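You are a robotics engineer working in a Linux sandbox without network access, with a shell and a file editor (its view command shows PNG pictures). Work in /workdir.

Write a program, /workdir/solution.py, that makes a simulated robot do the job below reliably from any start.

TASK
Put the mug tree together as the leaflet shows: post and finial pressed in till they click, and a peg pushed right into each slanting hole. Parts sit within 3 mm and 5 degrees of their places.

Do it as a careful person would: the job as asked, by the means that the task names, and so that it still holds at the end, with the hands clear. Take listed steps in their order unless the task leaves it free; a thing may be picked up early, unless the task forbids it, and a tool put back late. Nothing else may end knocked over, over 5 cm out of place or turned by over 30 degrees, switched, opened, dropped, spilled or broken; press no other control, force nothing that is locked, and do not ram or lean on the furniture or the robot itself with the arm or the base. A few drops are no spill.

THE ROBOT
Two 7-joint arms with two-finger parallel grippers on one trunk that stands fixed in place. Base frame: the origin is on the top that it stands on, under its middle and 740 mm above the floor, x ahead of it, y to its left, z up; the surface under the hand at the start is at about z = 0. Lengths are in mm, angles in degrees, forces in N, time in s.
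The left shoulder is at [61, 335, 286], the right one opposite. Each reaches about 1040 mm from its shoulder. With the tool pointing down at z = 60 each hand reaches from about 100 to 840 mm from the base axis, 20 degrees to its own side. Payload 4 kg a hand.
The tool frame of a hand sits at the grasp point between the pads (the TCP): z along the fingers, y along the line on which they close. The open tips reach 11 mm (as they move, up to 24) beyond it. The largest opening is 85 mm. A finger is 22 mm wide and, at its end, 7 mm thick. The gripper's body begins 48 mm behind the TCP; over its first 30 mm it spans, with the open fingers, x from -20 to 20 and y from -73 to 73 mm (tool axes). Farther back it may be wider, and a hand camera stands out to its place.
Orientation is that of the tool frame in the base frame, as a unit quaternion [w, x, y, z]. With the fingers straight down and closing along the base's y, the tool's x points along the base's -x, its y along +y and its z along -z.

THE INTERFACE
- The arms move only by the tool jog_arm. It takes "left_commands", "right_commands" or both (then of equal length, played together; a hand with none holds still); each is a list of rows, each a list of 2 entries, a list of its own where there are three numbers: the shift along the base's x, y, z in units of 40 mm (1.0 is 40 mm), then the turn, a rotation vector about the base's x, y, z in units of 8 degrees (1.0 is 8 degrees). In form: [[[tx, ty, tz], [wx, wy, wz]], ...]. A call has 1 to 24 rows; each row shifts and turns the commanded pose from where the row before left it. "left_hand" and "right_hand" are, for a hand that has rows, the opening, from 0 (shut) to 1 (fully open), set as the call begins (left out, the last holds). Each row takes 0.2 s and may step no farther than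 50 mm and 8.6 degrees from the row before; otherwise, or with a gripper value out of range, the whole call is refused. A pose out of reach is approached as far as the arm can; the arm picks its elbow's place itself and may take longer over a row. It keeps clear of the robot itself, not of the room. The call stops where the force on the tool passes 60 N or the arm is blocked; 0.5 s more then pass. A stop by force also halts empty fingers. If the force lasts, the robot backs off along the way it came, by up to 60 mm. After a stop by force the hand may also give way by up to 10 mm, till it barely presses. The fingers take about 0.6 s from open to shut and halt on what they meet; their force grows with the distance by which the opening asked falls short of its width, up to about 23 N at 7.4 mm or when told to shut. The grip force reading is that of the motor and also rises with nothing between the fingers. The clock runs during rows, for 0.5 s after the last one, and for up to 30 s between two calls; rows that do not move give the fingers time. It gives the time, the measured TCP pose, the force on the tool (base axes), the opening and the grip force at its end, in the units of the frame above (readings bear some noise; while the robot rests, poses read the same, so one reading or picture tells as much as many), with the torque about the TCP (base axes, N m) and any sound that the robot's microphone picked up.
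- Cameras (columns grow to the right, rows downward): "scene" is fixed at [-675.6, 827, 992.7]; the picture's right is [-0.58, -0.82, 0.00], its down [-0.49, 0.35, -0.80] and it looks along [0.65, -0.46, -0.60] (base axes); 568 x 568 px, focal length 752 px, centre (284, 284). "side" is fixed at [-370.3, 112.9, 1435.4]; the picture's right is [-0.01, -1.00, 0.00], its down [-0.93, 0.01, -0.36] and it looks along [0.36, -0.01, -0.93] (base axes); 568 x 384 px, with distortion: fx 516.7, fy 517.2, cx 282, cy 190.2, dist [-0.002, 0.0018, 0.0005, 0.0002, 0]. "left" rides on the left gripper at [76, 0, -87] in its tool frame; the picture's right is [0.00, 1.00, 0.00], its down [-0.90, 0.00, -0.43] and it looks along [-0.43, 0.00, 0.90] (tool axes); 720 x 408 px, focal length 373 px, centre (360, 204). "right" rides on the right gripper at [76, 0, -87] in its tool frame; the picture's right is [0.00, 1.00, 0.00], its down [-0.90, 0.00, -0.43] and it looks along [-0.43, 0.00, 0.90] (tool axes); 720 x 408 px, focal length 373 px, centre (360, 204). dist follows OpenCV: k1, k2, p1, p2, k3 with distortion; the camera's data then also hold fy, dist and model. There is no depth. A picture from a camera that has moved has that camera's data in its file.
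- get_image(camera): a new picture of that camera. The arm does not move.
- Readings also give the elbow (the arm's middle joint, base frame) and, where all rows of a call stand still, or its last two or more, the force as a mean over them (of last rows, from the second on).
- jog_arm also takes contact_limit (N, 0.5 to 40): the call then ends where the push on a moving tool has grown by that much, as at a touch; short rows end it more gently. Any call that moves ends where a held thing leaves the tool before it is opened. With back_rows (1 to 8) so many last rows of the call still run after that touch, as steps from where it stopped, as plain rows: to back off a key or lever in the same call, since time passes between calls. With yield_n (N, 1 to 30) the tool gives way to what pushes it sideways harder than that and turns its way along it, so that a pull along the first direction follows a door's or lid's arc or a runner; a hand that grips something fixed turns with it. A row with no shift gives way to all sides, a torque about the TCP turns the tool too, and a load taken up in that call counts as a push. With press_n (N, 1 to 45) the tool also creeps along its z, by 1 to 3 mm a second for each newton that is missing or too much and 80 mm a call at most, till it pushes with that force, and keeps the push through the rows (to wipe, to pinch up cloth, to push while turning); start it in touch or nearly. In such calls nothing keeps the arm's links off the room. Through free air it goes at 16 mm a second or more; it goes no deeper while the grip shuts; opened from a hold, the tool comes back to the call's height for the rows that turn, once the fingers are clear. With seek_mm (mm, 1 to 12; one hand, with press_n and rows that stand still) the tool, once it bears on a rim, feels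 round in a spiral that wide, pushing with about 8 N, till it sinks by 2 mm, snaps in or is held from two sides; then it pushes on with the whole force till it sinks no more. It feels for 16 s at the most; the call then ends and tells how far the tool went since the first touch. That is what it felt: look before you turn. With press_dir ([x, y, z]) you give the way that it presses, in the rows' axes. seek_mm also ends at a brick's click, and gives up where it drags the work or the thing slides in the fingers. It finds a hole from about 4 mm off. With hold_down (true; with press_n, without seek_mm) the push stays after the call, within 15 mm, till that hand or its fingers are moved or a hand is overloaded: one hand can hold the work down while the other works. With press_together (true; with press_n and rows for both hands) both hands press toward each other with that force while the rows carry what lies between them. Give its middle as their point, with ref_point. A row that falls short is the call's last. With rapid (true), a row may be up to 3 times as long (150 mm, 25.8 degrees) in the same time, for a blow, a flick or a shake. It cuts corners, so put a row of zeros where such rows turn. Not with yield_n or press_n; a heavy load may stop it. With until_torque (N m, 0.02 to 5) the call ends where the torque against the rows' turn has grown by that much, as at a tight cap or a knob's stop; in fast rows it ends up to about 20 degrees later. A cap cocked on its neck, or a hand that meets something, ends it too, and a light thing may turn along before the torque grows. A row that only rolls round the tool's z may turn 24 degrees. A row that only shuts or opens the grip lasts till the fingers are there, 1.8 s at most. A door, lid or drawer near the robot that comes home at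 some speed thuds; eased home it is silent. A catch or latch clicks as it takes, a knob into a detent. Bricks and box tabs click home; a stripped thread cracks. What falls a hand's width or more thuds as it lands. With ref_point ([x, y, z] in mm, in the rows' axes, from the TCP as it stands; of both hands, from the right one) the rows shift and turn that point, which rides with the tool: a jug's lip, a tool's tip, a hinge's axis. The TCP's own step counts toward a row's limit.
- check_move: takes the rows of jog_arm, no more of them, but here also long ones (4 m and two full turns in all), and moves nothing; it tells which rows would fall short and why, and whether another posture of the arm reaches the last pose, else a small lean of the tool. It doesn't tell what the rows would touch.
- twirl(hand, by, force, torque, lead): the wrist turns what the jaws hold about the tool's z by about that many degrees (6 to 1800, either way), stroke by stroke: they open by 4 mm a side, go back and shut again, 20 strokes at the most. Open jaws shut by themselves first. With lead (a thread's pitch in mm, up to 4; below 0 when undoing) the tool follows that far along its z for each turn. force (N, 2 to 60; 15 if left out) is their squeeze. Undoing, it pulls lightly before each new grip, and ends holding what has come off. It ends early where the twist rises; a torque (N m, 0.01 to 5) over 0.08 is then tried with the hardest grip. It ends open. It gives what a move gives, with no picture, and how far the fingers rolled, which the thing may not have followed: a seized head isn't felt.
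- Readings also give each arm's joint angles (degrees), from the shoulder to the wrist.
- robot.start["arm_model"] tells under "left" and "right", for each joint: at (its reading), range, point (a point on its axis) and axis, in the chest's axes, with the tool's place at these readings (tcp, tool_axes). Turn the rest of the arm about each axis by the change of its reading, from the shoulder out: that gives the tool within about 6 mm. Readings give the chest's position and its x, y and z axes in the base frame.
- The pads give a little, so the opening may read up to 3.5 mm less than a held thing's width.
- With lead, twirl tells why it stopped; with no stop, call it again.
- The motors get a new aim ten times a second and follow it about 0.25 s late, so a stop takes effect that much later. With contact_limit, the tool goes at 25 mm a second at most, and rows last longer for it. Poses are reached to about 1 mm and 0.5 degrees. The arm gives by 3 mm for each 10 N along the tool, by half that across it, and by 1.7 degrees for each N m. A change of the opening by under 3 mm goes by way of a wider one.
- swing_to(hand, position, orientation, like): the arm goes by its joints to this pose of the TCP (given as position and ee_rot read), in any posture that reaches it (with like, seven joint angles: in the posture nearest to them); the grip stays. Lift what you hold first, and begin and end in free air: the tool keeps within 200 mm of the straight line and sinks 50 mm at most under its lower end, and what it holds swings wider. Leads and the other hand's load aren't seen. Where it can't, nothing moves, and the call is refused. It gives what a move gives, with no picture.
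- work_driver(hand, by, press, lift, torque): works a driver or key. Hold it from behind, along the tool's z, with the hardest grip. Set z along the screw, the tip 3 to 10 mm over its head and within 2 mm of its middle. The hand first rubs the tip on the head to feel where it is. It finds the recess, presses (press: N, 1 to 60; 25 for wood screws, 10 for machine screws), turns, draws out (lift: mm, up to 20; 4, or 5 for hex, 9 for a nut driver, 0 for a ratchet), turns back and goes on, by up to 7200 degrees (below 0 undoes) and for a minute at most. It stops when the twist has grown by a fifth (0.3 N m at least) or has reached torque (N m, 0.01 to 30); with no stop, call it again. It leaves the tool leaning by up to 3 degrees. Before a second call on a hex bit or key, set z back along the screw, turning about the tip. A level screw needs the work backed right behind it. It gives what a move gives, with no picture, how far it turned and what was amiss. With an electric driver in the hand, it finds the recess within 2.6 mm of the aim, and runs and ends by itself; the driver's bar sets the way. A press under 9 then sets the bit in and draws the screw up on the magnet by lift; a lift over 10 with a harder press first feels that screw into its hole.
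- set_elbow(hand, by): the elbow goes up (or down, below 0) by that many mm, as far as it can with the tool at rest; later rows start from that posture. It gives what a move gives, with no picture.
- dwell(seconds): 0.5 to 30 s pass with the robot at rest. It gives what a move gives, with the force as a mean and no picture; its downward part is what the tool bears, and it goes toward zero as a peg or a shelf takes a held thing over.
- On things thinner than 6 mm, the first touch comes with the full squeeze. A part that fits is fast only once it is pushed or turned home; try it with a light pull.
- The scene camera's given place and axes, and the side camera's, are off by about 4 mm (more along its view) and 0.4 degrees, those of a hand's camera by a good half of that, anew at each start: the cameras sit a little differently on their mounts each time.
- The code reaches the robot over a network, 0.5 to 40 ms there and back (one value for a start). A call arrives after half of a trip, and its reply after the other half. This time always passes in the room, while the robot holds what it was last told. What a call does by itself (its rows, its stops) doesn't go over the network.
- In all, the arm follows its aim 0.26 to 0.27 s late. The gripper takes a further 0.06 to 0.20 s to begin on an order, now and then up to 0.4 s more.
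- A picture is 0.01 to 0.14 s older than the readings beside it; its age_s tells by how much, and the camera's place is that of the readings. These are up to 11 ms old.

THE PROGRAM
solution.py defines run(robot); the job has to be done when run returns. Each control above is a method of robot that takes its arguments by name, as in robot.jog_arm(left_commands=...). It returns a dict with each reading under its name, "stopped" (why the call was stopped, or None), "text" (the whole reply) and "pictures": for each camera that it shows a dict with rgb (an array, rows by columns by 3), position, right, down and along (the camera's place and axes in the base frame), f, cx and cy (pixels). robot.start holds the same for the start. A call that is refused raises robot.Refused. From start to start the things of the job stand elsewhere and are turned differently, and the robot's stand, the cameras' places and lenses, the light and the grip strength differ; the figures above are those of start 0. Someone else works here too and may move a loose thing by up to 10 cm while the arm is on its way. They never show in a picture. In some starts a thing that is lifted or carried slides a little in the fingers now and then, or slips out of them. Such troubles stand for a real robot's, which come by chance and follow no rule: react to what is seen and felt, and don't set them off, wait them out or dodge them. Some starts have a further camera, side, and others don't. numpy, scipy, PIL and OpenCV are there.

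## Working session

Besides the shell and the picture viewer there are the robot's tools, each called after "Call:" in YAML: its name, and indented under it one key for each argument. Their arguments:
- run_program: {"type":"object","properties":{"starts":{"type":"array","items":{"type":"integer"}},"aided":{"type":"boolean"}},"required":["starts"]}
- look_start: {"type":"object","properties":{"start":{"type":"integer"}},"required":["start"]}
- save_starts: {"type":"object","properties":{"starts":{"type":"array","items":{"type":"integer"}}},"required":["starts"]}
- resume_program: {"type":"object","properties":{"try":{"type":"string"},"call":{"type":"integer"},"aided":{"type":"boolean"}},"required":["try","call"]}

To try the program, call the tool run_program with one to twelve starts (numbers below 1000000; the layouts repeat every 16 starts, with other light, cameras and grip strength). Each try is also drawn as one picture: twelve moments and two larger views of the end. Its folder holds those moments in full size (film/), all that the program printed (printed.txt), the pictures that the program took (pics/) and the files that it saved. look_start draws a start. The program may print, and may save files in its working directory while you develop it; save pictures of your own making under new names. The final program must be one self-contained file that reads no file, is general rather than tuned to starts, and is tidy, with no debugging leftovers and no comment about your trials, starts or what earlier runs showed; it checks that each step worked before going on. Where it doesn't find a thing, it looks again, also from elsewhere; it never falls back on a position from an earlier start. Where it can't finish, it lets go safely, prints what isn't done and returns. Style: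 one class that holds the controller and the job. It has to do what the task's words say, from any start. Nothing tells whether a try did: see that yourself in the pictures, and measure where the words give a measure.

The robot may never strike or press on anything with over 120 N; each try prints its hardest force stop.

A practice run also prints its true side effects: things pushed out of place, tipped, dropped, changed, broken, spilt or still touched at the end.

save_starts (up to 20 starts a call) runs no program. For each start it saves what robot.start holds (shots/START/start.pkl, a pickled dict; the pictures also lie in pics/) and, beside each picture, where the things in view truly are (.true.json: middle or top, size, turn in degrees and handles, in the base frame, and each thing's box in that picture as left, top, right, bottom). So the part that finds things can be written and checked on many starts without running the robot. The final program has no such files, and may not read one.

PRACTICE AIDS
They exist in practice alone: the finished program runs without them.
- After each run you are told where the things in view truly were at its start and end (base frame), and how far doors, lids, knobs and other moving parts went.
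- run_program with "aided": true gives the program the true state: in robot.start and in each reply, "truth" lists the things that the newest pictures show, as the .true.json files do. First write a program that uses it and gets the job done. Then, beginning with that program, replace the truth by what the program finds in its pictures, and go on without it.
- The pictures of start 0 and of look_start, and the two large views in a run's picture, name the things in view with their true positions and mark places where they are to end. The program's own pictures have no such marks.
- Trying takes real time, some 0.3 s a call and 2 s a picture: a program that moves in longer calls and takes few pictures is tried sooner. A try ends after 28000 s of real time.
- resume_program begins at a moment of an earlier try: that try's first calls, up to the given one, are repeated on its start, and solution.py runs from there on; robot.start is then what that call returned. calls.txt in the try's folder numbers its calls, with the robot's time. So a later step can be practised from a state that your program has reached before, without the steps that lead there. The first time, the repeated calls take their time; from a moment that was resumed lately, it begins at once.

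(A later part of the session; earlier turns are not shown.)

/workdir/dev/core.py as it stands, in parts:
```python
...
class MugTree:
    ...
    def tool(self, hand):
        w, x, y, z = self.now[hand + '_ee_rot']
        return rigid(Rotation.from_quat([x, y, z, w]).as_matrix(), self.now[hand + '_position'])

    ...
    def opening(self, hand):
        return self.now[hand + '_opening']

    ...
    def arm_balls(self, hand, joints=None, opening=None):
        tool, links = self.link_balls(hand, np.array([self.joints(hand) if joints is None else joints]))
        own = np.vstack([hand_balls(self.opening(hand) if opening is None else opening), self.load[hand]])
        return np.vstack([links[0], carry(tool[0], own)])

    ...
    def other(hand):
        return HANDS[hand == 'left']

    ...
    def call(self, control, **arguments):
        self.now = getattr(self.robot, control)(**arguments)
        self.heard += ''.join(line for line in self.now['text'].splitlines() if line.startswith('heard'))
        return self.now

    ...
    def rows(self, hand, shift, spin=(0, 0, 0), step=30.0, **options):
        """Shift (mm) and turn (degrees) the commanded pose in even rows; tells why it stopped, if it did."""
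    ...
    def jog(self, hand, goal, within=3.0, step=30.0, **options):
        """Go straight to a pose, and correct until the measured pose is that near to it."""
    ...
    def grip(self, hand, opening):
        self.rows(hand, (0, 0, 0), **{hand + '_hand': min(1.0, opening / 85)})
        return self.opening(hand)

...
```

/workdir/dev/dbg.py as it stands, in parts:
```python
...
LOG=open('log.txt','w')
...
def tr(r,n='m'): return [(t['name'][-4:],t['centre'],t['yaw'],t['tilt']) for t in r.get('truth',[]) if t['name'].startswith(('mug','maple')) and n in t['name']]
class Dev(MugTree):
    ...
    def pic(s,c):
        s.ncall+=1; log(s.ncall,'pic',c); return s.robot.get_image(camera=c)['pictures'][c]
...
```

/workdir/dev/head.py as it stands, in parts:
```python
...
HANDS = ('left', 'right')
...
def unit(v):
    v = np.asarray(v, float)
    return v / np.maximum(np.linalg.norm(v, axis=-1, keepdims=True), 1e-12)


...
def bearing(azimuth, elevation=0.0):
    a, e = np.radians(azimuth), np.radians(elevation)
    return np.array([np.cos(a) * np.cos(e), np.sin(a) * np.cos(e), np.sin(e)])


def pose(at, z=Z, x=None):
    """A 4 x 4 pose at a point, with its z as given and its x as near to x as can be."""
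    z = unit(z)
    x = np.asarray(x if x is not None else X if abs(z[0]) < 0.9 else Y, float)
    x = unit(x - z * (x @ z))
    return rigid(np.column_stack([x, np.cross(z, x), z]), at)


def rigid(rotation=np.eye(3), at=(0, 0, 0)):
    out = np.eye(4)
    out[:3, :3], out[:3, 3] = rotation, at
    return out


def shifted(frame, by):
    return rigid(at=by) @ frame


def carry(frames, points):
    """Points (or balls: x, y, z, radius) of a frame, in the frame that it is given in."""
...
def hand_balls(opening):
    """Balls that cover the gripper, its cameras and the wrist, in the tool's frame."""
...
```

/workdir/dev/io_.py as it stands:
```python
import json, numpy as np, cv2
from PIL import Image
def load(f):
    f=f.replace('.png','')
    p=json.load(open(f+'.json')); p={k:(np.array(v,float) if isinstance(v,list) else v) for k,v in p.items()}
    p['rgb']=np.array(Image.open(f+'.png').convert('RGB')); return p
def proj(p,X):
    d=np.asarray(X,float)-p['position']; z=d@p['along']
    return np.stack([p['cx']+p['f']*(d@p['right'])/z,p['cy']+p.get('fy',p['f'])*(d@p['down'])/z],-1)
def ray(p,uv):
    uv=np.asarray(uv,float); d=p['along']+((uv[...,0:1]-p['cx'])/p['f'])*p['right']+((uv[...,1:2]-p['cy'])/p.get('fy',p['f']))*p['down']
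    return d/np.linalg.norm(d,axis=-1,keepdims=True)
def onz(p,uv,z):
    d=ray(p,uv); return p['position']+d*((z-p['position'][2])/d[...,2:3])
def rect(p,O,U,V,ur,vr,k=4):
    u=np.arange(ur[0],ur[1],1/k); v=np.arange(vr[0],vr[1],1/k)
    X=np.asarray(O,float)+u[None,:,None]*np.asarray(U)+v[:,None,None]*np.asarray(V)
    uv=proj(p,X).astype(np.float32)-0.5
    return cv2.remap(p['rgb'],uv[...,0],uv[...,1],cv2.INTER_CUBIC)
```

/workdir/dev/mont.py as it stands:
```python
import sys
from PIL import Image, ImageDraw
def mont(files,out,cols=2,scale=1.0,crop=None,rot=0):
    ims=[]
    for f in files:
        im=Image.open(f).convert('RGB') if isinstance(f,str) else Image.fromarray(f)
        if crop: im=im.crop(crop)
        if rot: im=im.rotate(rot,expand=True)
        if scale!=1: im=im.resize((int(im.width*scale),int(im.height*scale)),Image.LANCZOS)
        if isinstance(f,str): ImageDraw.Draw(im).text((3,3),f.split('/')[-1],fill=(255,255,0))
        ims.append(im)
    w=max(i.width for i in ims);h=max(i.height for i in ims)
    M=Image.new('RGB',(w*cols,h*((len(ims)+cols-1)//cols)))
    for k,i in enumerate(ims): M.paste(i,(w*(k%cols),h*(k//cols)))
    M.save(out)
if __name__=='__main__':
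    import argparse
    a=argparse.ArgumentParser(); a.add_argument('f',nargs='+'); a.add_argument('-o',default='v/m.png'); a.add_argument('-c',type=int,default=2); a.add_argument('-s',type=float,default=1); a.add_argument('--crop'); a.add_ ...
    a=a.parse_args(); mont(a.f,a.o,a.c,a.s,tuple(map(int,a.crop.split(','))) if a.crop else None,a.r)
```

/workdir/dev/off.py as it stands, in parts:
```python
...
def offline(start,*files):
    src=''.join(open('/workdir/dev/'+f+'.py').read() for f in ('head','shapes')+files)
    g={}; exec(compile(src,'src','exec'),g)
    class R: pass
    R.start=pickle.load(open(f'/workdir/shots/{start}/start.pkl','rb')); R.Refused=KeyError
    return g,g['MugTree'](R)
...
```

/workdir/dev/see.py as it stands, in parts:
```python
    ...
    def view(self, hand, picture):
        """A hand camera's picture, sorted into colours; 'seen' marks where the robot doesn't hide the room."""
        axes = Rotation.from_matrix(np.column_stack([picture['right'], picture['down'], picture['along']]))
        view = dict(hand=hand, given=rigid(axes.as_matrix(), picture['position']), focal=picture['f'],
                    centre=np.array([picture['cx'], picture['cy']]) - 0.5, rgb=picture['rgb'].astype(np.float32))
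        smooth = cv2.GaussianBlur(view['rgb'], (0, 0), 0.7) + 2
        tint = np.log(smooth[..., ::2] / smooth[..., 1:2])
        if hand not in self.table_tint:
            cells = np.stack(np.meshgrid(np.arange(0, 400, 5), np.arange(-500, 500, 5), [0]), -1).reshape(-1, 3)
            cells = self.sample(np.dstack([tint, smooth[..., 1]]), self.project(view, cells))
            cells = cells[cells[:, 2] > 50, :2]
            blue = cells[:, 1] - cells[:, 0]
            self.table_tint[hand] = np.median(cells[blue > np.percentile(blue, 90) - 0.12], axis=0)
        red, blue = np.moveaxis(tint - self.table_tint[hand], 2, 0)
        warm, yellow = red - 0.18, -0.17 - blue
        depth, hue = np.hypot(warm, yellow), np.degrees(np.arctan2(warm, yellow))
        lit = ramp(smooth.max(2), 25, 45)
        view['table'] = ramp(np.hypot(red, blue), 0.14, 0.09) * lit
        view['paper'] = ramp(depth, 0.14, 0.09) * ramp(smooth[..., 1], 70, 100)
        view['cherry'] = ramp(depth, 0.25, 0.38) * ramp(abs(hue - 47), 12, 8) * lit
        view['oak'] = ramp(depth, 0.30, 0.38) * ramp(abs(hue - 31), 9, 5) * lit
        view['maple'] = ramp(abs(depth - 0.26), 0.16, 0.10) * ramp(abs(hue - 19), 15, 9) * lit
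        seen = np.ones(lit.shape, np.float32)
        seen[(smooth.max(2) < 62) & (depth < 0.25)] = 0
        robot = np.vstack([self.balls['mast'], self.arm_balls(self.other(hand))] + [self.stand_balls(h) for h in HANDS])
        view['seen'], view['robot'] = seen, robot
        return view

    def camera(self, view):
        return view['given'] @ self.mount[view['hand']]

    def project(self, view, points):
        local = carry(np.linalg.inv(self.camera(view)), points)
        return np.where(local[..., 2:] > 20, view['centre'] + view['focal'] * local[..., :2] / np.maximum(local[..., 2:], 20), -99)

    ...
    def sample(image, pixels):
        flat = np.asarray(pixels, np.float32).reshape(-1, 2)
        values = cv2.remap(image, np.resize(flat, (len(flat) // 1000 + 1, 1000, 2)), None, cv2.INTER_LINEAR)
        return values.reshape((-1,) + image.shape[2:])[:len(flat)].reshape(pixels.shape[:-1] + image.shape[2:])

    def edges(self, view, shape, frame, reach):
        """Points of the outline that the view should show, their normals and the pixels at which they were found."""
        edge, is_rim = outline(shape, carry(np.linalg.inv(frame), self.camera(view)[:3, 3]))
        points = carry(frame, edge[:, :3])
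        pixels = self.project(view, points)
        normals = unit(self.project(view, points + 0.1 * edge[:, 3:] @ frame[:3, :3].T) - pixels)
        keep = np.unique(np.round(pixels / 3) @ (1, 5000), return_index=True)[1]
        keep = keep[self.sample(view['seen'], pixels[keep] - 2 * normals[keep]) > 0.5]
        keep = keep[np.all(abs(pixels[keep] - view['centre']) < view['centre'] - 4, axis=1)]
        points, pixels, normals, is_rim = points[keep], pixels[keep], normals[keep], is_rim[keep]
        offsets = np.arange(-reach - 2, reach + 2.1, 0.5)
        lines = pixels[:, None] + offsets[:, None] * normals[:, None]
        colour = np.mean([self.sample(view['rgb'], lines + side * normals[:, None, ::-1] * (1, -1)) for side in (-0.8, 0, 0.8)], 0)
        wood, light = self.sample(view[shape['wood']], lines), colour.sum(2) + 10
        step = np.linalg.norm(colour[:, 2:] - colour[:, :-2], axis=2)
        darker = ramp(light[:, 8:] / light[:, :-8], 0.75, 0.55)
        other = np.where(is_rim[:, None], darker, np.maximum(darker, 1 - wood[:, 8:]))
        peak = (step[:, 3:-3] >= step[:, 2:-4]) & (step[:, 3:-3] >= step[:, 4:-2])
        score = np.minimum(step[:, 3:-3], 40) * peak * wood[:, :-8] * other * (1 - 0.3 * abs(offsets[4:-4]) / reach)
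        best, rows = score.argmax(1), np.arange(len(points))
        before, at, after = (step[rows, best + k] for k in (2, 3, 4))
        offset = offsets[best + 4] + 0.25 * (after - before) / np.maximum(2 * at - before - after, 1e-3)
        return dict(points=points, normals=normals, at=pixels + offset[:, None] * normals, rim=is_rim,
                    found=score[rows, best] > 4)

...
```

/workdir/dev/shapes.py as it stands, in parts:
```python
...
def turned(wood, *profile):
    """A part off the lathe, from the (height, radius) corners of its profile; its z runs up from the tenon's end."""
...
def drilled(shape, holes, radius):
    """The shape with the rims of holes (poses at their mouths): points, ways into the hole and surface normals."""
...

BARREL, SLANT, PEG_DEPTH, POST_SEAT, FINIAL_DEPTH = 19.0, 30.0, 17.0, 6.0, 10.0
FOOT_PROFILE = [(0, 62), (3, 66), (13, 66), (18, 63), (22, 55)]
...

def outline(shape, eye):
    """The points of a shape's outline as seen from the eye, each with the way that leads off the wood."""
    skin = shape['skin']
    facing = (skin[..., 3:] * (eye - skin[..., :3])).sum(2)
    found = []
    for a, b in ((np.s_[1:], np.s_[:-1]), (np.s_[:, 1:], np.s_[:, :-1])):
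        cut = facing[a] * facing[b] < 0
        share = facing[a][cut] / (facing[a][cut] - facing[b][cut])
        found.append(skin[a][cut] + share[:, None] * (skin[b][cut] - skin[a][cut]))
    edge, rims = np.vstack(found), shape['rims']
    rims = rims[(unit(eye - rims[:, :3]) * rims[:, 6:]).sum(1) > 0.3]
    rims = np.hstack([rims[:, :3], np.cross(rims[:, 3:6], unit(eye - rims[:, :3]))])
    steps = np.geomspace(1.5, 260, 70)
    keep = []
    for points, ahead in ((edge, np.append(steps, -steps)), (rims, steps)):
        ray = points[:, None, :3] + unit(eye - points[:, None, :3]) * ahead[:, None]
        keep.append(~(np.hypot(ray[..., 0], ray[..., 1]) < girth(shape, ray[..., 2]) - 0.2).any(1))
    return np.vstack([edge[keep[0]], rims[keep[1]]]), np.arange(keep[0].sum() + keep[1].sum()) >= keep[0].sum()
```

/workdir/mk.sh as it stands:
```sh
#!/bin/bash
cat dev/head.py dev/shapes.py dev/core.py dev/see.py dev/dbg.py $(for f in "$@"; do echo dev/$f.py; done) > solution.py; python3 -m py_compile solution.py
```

```bash
cd /workdir && grep '^d' runs/017_start0/log.txt | cut -c1-170; grep '^d' runs/012_start0/log.txt | cut -c1-170|tail -5; tail -5 runs/018_start0/calls.txt | cut -c1-200; grep -n "grip\|left_hand" runs/018_start0/calls.txt | cut -c1-160 | tail -4; ls runs/018_start0/pics | tail -8
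```

```text
d hold [0. 0. 0.] F [0.06 0.56 0.2 ]  [([224.0, 59.0, 177.0], -162.0, 60), ([175.0, 16.0, 126.0], 160.0, 0)]
d in [-25.32   0.39   2.49] F [ 3.22 -0.25 -0.01]  [([207.0, 44.0, 166.0], -162.0, 58), ([175.0, 16.0, 126.0], 160.0, 0)]
d up [-25.81   0.43   3.93] F [ 4.56 -1.32 -2.4 ]  [([206.0, 44.0, 166.0], -162.0, 57), ([174.0, 16.0, 126.0], 160.0, 0)]
d up [-25.93  -0.16   5.73] F [ 2.51 -2.32 -2.72]  [([206.0, 43.0, 167.0], -162.0, 56), ([174.0, 16.0, 126.0], 160.0, 0)]
d up [-26.04  -0.51   7.18] F [ 2.17 -2.63 -4.37]  [([206.0, 43.0, 168.0], -162.0, 55), ([174.0, 16.0, 126.0], 160.0, 0)]
d up [-25.87  -0.31   7.66] F [ 2.02 -3.44 -7.17]  [([205.0, 43.0, 168.0], -162.0, 54), ([174.0, 16.0, 126.0], 160.0, 0)]
d up [-26.08  -0.57  10.09] F [ 0.12 -3.8  -7.  ]  [([205.0, 43.0, 169.0], -163.0, 52), ([174.0, 17.0, 126.0], 160.0, 0)]
d up [-26.03  -0.67  10.87] F [ 0.38 -3.54 -9.34]  [([205.0, 43.0, 169.0], -164.0, 52), ([174.0, 17.0, 126.0], 160.0, 0)]
d push [-26.48  -0.36  11.13] F [ 3.76 -2.78 -9.45]  [([204.0, 43.0, 169.0], -163.0, 51), ([173.0, 17.0, 126.0], 160.0, 0)]
d open [-28.72   0.94  14.73] F [ 0.72 -0.16 -0.07]  [([206.0, 47.0, 164.0], -168.0, 61), ([173.0, 17.0, 126.0], 160.0, 0)]
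d away [ 5.67 -9.79 32.52] F [-0.24  0.05  0.02]  [([206.0, 47.0, 164.0], -168.0, 61), ([173.0, 17.0, 126.0], 160.0, 0)]
d later [ 5.72 -9.79 32.61] F [-0.17 -0.72 -0.13]  [([206.0, 47.0, 164.0], -168.0, 61), ([174.0, 17.0, 126.0], 160.0, 0)]
d [-19.45  -0.97  -0.2 ] F [ 0.15  0.51 -0.08] FR [-0.37  0.86  0.79] 
d [-21.84  -0.31   0.02] F [-1.56  0.52  0.09] FR [-0.1  -0.29  0.06] 
d [-22.91  -0.62   0.53] F [ 0.02  0.33 -1.05] FR [ 0.26  0.25 -0.5 ] 
d [-24.73  -0.96   0.3 ] F [ 2.62 -0.75  0.57] FR [-1.14 -0.06  1.  ] 
d [-25.77  -0.7    0.67] F [ 3.99 -0.63  0.12] FR [-2.8   0.09  1.27] 
123 142.7 s dwell
124 143.4 s jog_arm
125 146.9 s jog_arm
126 146.9 s get_image
127 148.0 s dwell
142_right.json
142_right.png
144_left.json
144_left.png
147_right.json
147_right.png
151_right.json
151_right.png
```

```bash
cd /workdir && ls v | head -50; ls runs/018_start0/pics/*right.png | tail -3
```

```text
a.png
b.png
m.png
m2.png
sc0.png
sc1.png
sc2.png
sc3.png
runs/018_start0/pics/142_right.png
runs/018_start0/pics/147_right.png
runs/018_start0/pics/151_right.png
```

```bash
cd /workdir && cat > dev/e6.py <<'E'
def run(robot):
    s=Dev(robot)
    A=40; u=bearing(A,35); w=bearing(A+90); v=np.cross(u,w); M=np.array([u,w,v])
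    mouth=np.array([174.7,16.8,151.5])+19*bearing(A)
    def rep(n=''):
        s.pic('right'); r=s.call('dwell',seconds=0.5); print('d',n,M@(s.tool('left')[:3,3]-mouth),'F',M@s.now['left_force'],s.heard,[x[1:] for x in tr(r) if x[1][2]>100],file=LOG)
    rep('start')
    s.grip('left',0)
    T=s.tool('left'); end=mouth+(89-17.4)*bearing(A+2,30)
    goal=pose(end+(24+8)*u,-u,T[:3,0])
    s.jog('left',shifted(T,30*u),3); s.jog('left',shifted(goal,20*u),2); s.jog('left',goal,1); rep('before'); s.pic('left')
    s.rows('left',-7*u,step=2); rep('touch')
    for k in range(16):
        s.rows('left',-1.5*u); rep('more')
        if s.now['left_force']@u>40: break
    s.rows('left',30*u,step=5); rep('away')
E
./mk.sh ex e6; sed -n 116,123p runs/018_start0/calls.txt
```

```text
116 133.5 s dwell
117 135.1 s jog_arm
118 135.1 s get_image
119 136.1 s dwell
120 136.1 s get_image
121 141.7 s dwell
122 141.7 s get_image
123 142.7 s dwell
```

Call:
resume_program:
  try: "018_start0"
  call: 123
  aided: true

```text
start 0: the program ran to its end; ended at 179 s after 56 calls; force stops 0; side effects: mt post is still touched; picture: runs/019_start0/film.png
truly, at the start (base frame, mm): mug tree foot middle [175.0, 17.0, 11.0], turned 95.0 degrees; maple peg middle [3.0, 221.0, 45.0], turned -81.0 degrees; maple peg middle [11.0, 167.0, 45.0], turned -81.0 degrees; maple peg middle [57.0, 229.0, 45.0], turned -81.0 degrees; maple peg middle [65.0, 176.0, 45.0], turned -81.0 degrees; maple peg middle [111.0, 238.0, 45.0], turned -81.0 degrees; maple peg middle [120.0, 184.0, 45.0], turned -81.0 degrees; mug tree post middle [232.0, -262.0, 120.0], turned 161.0 degrees; maple finial middle [0.0, -144.0, 24.0], turned -46.0 degrees; leaflet middle [447.0, 570.0,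 133.0], turned -90.0 degrees; leaflet middle [427.0, -17.0, 133.0], turned -83.0 degrees; yellow pen blank middle [255.0, 420.0, 40.0], turned -90.0 degrees; end bushing middle [207.0, 420.0, 27.0], turned -90.0 degrees; purple pen blank middle [255.0, 720.0, 44.0], turned -90.0 degrees; right peg board middle [183.0, 420.0, 20.0], turned -90.0 degrees; black spacer middle [159.0, 420.0, 25.0], turned -90.0 degrees
truly, at the end (base frame, mm): mug tree foot middle [174.0, 16.0, 11.0], turned 96.0 degrees; maple peg middle [3.0, 221.0, 45.0], turned -81.0 degrees; maple peg middle [11.0, 167.0, 45.0], turned -81.0 degrees; maple peg middle [57.0, 229.0, 45.0], turned -81.0 degrees; maple peg middle [65.0, 176.0, 45.0], turned -81.0 degrees; maple peg middle [111.0, 238.0, 45.0], turned -81.0 degrees; maple peg middle [206.0, 45.0, 164.0], turned -168.0 degrees; mug tree post middle [174.0, 16.0, 126.0], turned 160.0 degrees; maple finial middle [0.0, -144.0, 24.0], turned -46.0 degrees; leaflet middle [427.0, -17.0, 133.0], turned -83.0 degrees; post board middle [128.0, -130.0, 9.0], turned -90.0 degrees; dowel board middle [61.0, 202.0, 9.0], turned -81.0 degrees; knurled mandrel nut middle [198.0, 345.0, 8.0], turned -90.0 degrees; yellow pen blank middle [255.0, 420.0, 40.0], turned -90.0 degrees; end bushing middle [207.0, 420.0, 27.0], turned -90.0 degrees; black spacer middle [159.0, 420.0, 25.0], turned -90.0 degrees
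```

```bash
cd /workdir && grep '^d' runs/019_start0/log.txt | cut -c1-170; ls runs/019_start0/pics | tail -4; python3 dev/mont.py $(ls runs/019_start0/pics/*right.png | tail -3) -c 2 -o v/m.png
```

```text
d start [88.83 -9.11 17.64] F [ 0.54 -0.28  0.72]  [([207.0, 46.0, 164.0], -168.0, 61), ([175.0, 17.0, 126.0], 160.0, 0)]
d before [103.32   2.45  -6.79] F [0.01 0.62 0.48]  [([207.0, 46.0, 164.0], -168.0, 61), ([175.0, 17.0, 126.0], 160.0, 0)]
d touch [96.97  2.96 -6.13] F [-0.51  0.7  -0.62]  [([207.0, 46.0, 164.0], -168.0, 61), ([175.0, 17.0, 126.0], 160.0, 0)]
d more [95.62  2.53 -6.52] F [1.3  0.38 1.29]  [([207.0, 46.0, 164.0], -168.0, 61), ([175.0, 17.0, 126.0], 160.0, 0)]
d more [95.38  2.58 -6.48] F [5.59 0.28 0.97]  [([207.0, 46.0, 164.0], -168.0, 61), ([175.0, 17.0, 126.0], 160.0, 0)]
d more [95.33  2.58 -6.56] F [7.06 0.64 1.65]  [([207.0, 46.0, 164.0], -168.0, 61), ([175.0, 17.0, 126.0], 160.0, 0)]
d more [95.29  2.28 -6.42] F [12.04  1.28  3.04]  [([207.0, 46.0, 164.0], -168.0, 61), ([175.0, 17.0, 126.0], 160.0, 0)]
d more [95.12  2.27 -6.42] F [14.91  1.66  3.85]  [([207.0, 46.0, 164.0], -168.0, 61), ([175.0, 17.0, 126.0], 160.0, 0)]
d more [95.03  1.91 -6.48] F [18.68  2.16  4.86]  [([207.0, 45.0, 164.0], -168.0, 61), ([175.0, 17.0, 126.0], 160.0, 0)]
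d more [94.99  1.62 -6.33] F [20.67  2.78  3.84]  [([207.0, 45.0, 164.0], -168.0, 61), ([175.0, 16.0, 126.0], 160.0, 0)]
d more [94.93  1.54 -6.29] F [23.53  2.4   5.5 ]  [([207.0, 45.0, 164.0], -168.0, 61), ([174.0, 16.0, 126.0], 160.0, 0)]
d more [94.77  1.39 -6.3 ] F [27.31  3.52  7.  ]  [([207.0, 45.0, 164.0], -168.0, 61), ([174.0, 16.0, 126.0], 160.0, 0)]
d more [94.32  1.27 -6.1 ] F [29.96  4.49  8.45]  [([207.0, 45.0, 164.0], -168.0, 61), ([174.0, 16.0, 126.0], 160.0, 0)]
d more [94.15  1.19 -5.98] F [33.55  3.52  8.86]  [([207.0, 44.0, 164.0], -168.0, 61), ([174.0, 16.0, 126.0], 160.0, 0)]
d more [94.05  0.97 -6.04] F [35.34  3.47 11.03]  [([207.0, 44.0, 164.0], -168.0, 61), ([174.0, 16.0, 126.0], 160.0, 0)]
d more [93.88  0.8  -5.8 ] F [40.25  3.41 12.22]  [([207.0, 44.0, 164.0], -168.0, 61), ([174.0, 16.0, 126.0], 160.0, 0)]
d away [106.21   2.57  -6.49] F [-0.17 -0.02  0.24]  [([206.0, 45.0, 164.0], -168.0, 61), ([174.0, 16.0, 126.0], 160.0, 0)]
204_right.json
204_right.png
208_right.json
208_right.png
```

View /workdir/v/m.png

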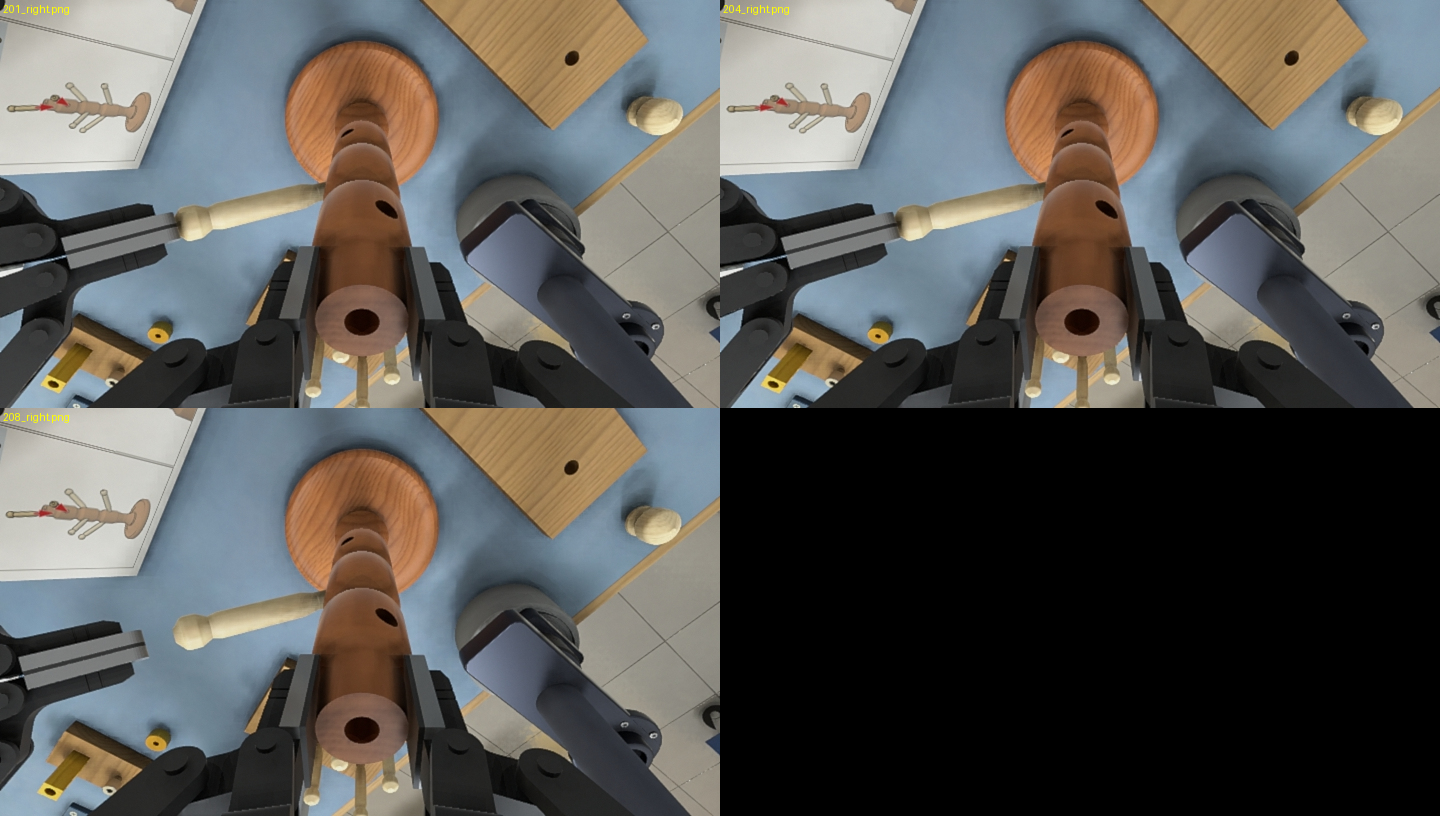

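```bash
cd /workdir && python3 - <<'E'
t=open('dev/e6.py').read()
t=t.replace("""    for k in range(16):
        s.rows('left',-1.5*u); rep('more')
        if s.now['left_force']@u>40: break
""","""    s.rows('left',-4*u,step=2); rep('more')
    for k in range(5): s.rows('left',1.7*v-0.6*w); rep('up')
    for k in range(12):
        s.rows('left',-2.5*u+0.4*v); rep('more')
        if s.now['left_force']@u>40: break
    s.call('dwell',seconds=2); rep('wait')
""")
open('dev/e6.py','w').write(t)
E
./mk.sh ex e6
```

```text
(no output)
```

Call:
resume_program:
  try: "018_start0"
  call: 123
  aided: true

```text
start 0: the program ran to its end; ended at 186 s after 66 calls; force stops 0; side effects: mt post is still touched; picture: runs/020_start0/film.png
truly, at the start (base frame, mm): mug tree foot middle [175.0, 17.0, 11.0], turned 95.0 degrees; maple peg middle [3.0, 221.0, 45.0], turned -81.0 degrees; maple peg middle [11.0, 167.0, 45.0], turned -81.0 degrees; maple peg middle [57.0, 229.0, 45.0], turned -81.0 degrees; maple peg middle [65.0, 176.0, 45.0], turned -81.0 degrees; maple peg middle [111.0, 238.0, 45.0], turned -81.0 degrees; maple peg middle [120.0, 184.0, 45.0], turned -81.0 degrees; mug tree post middle [232.0, -262.0, 120.0], turned 161.0 degrees; maple finial middle [0.0, -144.0, 24.0], turned -46.0 degrees; leaflet middle [447.0, 570.0, 133.0], turned -90.0 degrees; leaflet middle [427.0, -17.0, 133.0], turned -83.0 degrees; yellow pen blank middle [255.0, 420.0, 40.0], turned -90.0 degrees; end bushing middle [207.0, 420.0, 27.0], turned -90.0 degrees; purple pen blank middle [255.0, 720.0, 44.0], turned -90.0 degrees; right peg board middle [183.0, 420.0, 20.0], turned -90.0 degrees; black spacer middle [159.0, 420.0, 25.0], turned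 -90.0 degrees
truly, at the end (base frame, mm): mug tree foot middle [168.0, 11.0, 13.0], turned 95.0 degrees; maple peg middle [3.0, 221.0, 45.0], turned -81.0 degrees; maple peg middle [11.0, 167.0, 45.0], turned -81.0 degrees; maple peg middle [57.0, 229.0, 45.0], turned -81.0 degrees; maple peg middle [65.0, 176.0, 45.0], turned -81.0 degrees; maple peg middle [111.0, 238.0, 45.0], turned -81.0 degrees; maple peg middle [204.0, 42.0, 165.0], turned -170.0 degrees; mug tree post middle [170.0, 13.0, 128.0], turned 160.0 degrees; maple finial middle [0.0, -144.0, 24.0], turned -46.0 degrees; leaflet middle [427.0, -17.0, 133.0], turned -83.0 degrees; post board middle [128.0, -130.0, 9.0], turned -90.0 degrees; dowel board middle [61.0, 202.0, 9.0], turned -81.0 degrees; knurled mandrel nut middle [198.0, 345.0, 8.0], turned -90.0 degrees; yellow pen blank middle [255.0, 420.0, 40.0], turned -90.0 degrees; end bushing middle [207.0, 420.0, 27.0], turned -90.0 degrees; black spacer middle [159.0, 420.0, 25.0], turned -90.0 degrees
```

```bash
cd /workdir && grep '^d' runs/020_start0/log.txt | cut -c1-170
```

```text
d start [88.83 -9.11 17.64] F [-0.43  0.39  0.18]  [([207.0, 46.0, 164.0], -168.0, 61), ([175.0, 17.0, 126.0], 160.0, 0)]
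d before [103.51   2.31  -6.55] F [ 0.74  0.21 -0.4 ]  [([207.0, 46.0, 164.0], -168.0, 61), ([175.0, 17.0, 126.0], 160.0, 0)]
d touch [96.27  2.27 -6.13] F [0.01 0.62 0.48]  [([207.0, 46.0, 164.0], -168.0, 61), ([175.0, 17.0, 126.0], 160.0, 0)]
d more [95.26  2.64 -6.52] F [ 7.42 -0.29  2.13]  [([207.0, 46.0, 164.0], -168.0, 61), ([175.0, 17.0, 126.0], 160.0, 0)]
d up [95.19  1.94 -5.37] F [ 6.61 -0.07 -0.48]  [([207.0, 45.0, 164.0], -168.0, 60), ([175.0, 17.0, 126.0], 160.0, 0)]
d up [95.36  1.08 -3.65] F [7.54 0.51 0.7 ]  [([207.0, 45.0, 165.0], -167.0, 59), ([175.0, 17.0, 126.0], 160.0, 0)]
d up [95.07  0.13 -1.99] F [ 6.78 -0.12  0.75]  [([207.0, 44.0, 166.0], -167.0, 58), ([175.0, 17.0, 126.0], 160.0, 0)]
d up [95.04 -0.53 -0.14] F [6.03 0.62 0.42]  [([207.0, 43.0, 167.0], -166.0, 56), ([175.0, 17.0, 126.0], 160.0, 0)]
d up [95.15 -1.32  1.62] F [7.45 0.22 0.52]  [([206.0, 43.0, 167.0], -166.0, 55), ([175.0, 17.0, 126.0], 160.0, 0)]
d more [94.99 -0.8   2.22] F [11.94 -0.28 -0.06]  [([206.0, 43.0, 167.0], -166.0, 55), ([174.0, 17.0, 126.0], 160.0, 0)]
d more [94.87 -1.49  1.69] F [18.13  0.65  0.12]  [([206.0, 42.0, 167.0], -166.0, 55), ([174.0, 16.0, 126.0], 160.0, 0)]
d more [94.25 -1.83  2.  ] F [21.2   0.51  0.41]  [([206.0, 42.0, 167.0], -166.0, 55), ([174.0, 16.0, 126.0], 160.0, 0)]
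d more [93.52 -2.95  1.9 ] F [24.29 -0.62  0.32]  [([206.0, 41.0, 167.0], -166.0, 56), ([173.0, 15.0, 126.0], 160.0, 0)]
d more [92.54 -2.94  1.86] F [27.13  1.85  0.54]  [([205.0, 40.0, 167.0], -167.0, 56), ([172.0, 15.0, 126.0], 160.0, 0)]
d more [92.16 -3.34  2.12] F [32.07  1.59  0.01]  [([205.0, 40.0, 167.0], -167.0, 56), ([172.0, 14.0, 126.0], 160.0, 0)]
d more [91.25 -3.62  2.15] F [34.99  1.98  0.65]  [([204.0, 39.0, 166.0], -168.0, 57), ([171.0, 14.0, 126.0], 160.0, 0)]
d more [89.84 -4.    2.04] F [36.83  2.2   0.21]  [([203.0, 38.0, 166.0], -169.0, 58), ([170.0, 12.0, 126.0], 160.0, 0)]
d more [89.34 -4.3   1.78] F [39.48  0.68  0.31]  [([203.0, 38.0, 166.0], -170.0, 58), ([170.0, 12.0, 126.0], 159.0, 0)]
d more [87.23 -4.07  2.52] F [41.97  1.38  1.25]  [([201.0, 36.0, 165.0], -171.0, 58), ([168.0, 10.0, 126.0], 160.0, 0)]
d wait [87.13 -4.21  2.35] F [41.32  3.37  0.37]  [([201.0, 36.0, 165.0], -171.0, 58), ([167.0, 10.0, 126.0], 160.0, 0)]
d away [97.05 -0.9   7.12] F [-0.   -0.01  0.24]  [([204.0, 42.0, 165.0], -170.0, 62), ([170.0, 13.0, 128.0], 160.0, 2)]
```

```bash
cd /workdir && cp dev/see.py dev/see_old.py && cp dev/core.py dev/core_old.py && cp dev/shapes.py dev/shapes_old.py && python3 - <<'E'
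t=open('dev/shapes.py').read()
a=t.index('BARREL, SLANT'); b=t.index('def outline')
t=t[:a]+'''BARREL, SLANT, TOP = 19.0, 35.0, 246.0
FOOT_PROFILE = [(0, 62), (3, 66), (11.7, 66), (17.6, 62.3), (22, 55)]
STEM_PROFILE = [(22.01, 22), (27, 22), (50, 13.5), (71, 19), (109.3, 19), (115.7, 14.2), (119.3, 14.2), (125.5, 19),
                (163.3, 19), (170.4, 14.2), (174, 14.2), (181.5, 19), (217, 19), (223.6, 14.6), (TOP, 13.5)]
HOLES = [pose(BARREL * bearing(angle) + (97.4 + 54 * level) * Z, bearing(angle, SLANT), Z)
         for level in range(3) for angle in (60 * level, 60 * level + 180)]
FOOT = drilled(turned('cherry', *FOOT_PROFILE), [rigid(at=22 * Z)], 10)
POST = turned('cherry', (0, 8.5), (1, 9.7), (16, 9.7), *[(height - 6, radius) for height, radius in STEM_PROFILE])
TRUNK = drilled(turned('cherry', *FOOT_PROFILE, *STEM_PROFILE), HOLES + [rigid(at=TOP * Z)], 4.9)
PEG = turned('maple', (0, 3.8), (1, 4.75), (22, 4.75), (29, 6.5), (70, 6.5), (75, 5.5), (80, 8), (85, 8), (89, 3.5))
FINIAL = turned('maple', (0, 3.9), (1, 4.85), (10, 4.85), (10.01, 12.5), (13, 12.5), (17, 8.7), (24, 14), (36, 14), (47, 1.5))


'''+t[b:]
open('dev/shapes.py','w').write(t)
t=open('dev/see.py').read()
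a=t.index("        seen = np.ones"); b=t.index("    def camera")
t=t[:a]+'''        fingers = hand_balls(self.opening(hand))
        robot = np.vstack([carry(self.tool(hand), fingers[fingers[:, 2] > -65]), self.balls['mast'],
                           self.arm_balls(self.other(hand)), self.arm_balls(hand)[:8], *map(self.stand_balls, HANDS)])
        robot = carry(np.linalg.inv(self.camera(view)), robot)
        pixels = np.stack(np.meshgrid(*(np.arange(1.5, size, 4) for size in lit.shape[::-1])), 2)
        along = unit(np.insert(pixels - view['centre'], 2, view['focal'], 2)) @ robot[:, :3].T
        hit = (along > 0) & ((robot[:, :3] ** 2).sum(1) - along ** 2 < robot[:, 3] ** 2)
        sight = np.where(hit, along, 5000).min(2).astype(np.float32)
        view['sight'] = cv2.resize(sight, lit.shape[::-1], interpolation=cv2.INTER_NEAREST)
        return view

    def look_up(self, view, kind, points):
        """How much the points' pixels show of a kind of stuff, and whether the view could show these points at all."""
        pixels = self.project(view, points)
        seen = self.sample(view['sight'], pixels) > np.linalg.norm(points - self.camera(view)[:3, 3], axis=-1)
        return self.sample(view[kind], pixels) * seen, seen

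'''+t[b:]
t=t.replace("keep = keep[self.sample(view['seen'], pixels[keep] - 2 * normals[keep]) > 0.5]","keep = keep[self.look_up(view, 'table', points[keep])[1]]")
open('dev/see.py','w').write(t)
E
cat > dev/data.py <<'E'
import sys; sys.path.insert(0,'/workdir/dev')
from off import *
def survey_data(n,files=('core','see'),first=False):
    shots=pickle.load(open(f'/workdir/runs/009_start{n}/shots.pkl','rb'))
    g,s=offline(n%16,*files); V=[]; T={}
    for k,(c,p,r) in enumerate(shots):
        for t in r.get('truth',[]): T[t['name'],tuple(t['centre'])]=t
        if c in('left','right') and (first or r['time_s']>0):
            s.now=r; V.append(s.view(c,p))
    return g,s,V,list(T.values())
def classes(v):
    im=np.zeros(v['rgb'].shape,np.float32)
    for k,c in (('table',(0,0,200)),('paper',(150,150,150)),('cherry',(255,0,0)),('oak',(0,140,0)),('maple',(255,255,0))): im+=v[k][...,None]*c
    im[v['sight']<4000]*=0.4; im[v['sight']<4000]+=(60,0,60)
    return im.clip(0,255).astype(np.uint8)
E
cat > t17.py <<'E'
import sys; sys.path.insert(0,'dev')
from data import *
ims=[]
for n in (17,18,19,21,22,25,30,47):
    t=time.time(); g,s,V,T=survey_data(n); print(n,len(V),time.time()-t,s.table_tint)
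    for v in (V[3],V[8]): ims+=[v['rgb'].astype(np.uint8),classes(v)]
mont(ims,'v/m.png',4,0.62)
E
python3 t17.py
```

```text
17 12 2.2186765670776367 {'left': array([-0.13,  0.08], dtype=float32), 'right': array([-0.16,  0.11], dtype=float32)}
18 12 1.720409870147705 {'left': array([-0.3 ,  0.21], dtype=float32), 'right': array([-0.19,  0.15], dtype=float32)}
19 12 1.5557153224945068 {'left': array([-0.16,  0.12], dtype=float32), 'right': array([-0.14,  0.09], dtype=float32)}
21 12 1.292072057723999 {'left': array([-0.15,  0.14], dtype=float32), 'right': array([-0.12,  0.14], dtype=float32)}
22 12 1.3903346061706543 {'left': array([-0.2 ,  0.14], dtype=float32), 'right': array([-0.18,  0.14], dtype=float32)}
25 12 1.3192024230957031 {'left': array([-0.13,  0.15], dtype=float32), 'right': array([-0.12,  0.16], dtype=float32)}
30 12 1.4620776176452637 {'left': array([-0.17,  0.13], dtype=float32), 'right': array([-0.11,  0.09], dtype=float32)}
47 12 1.318328619003296 {'left': array([-0.14,  0.1 ], dtype=float32), 'right': array([-0.14,  0.08], dtype=float32)}
```

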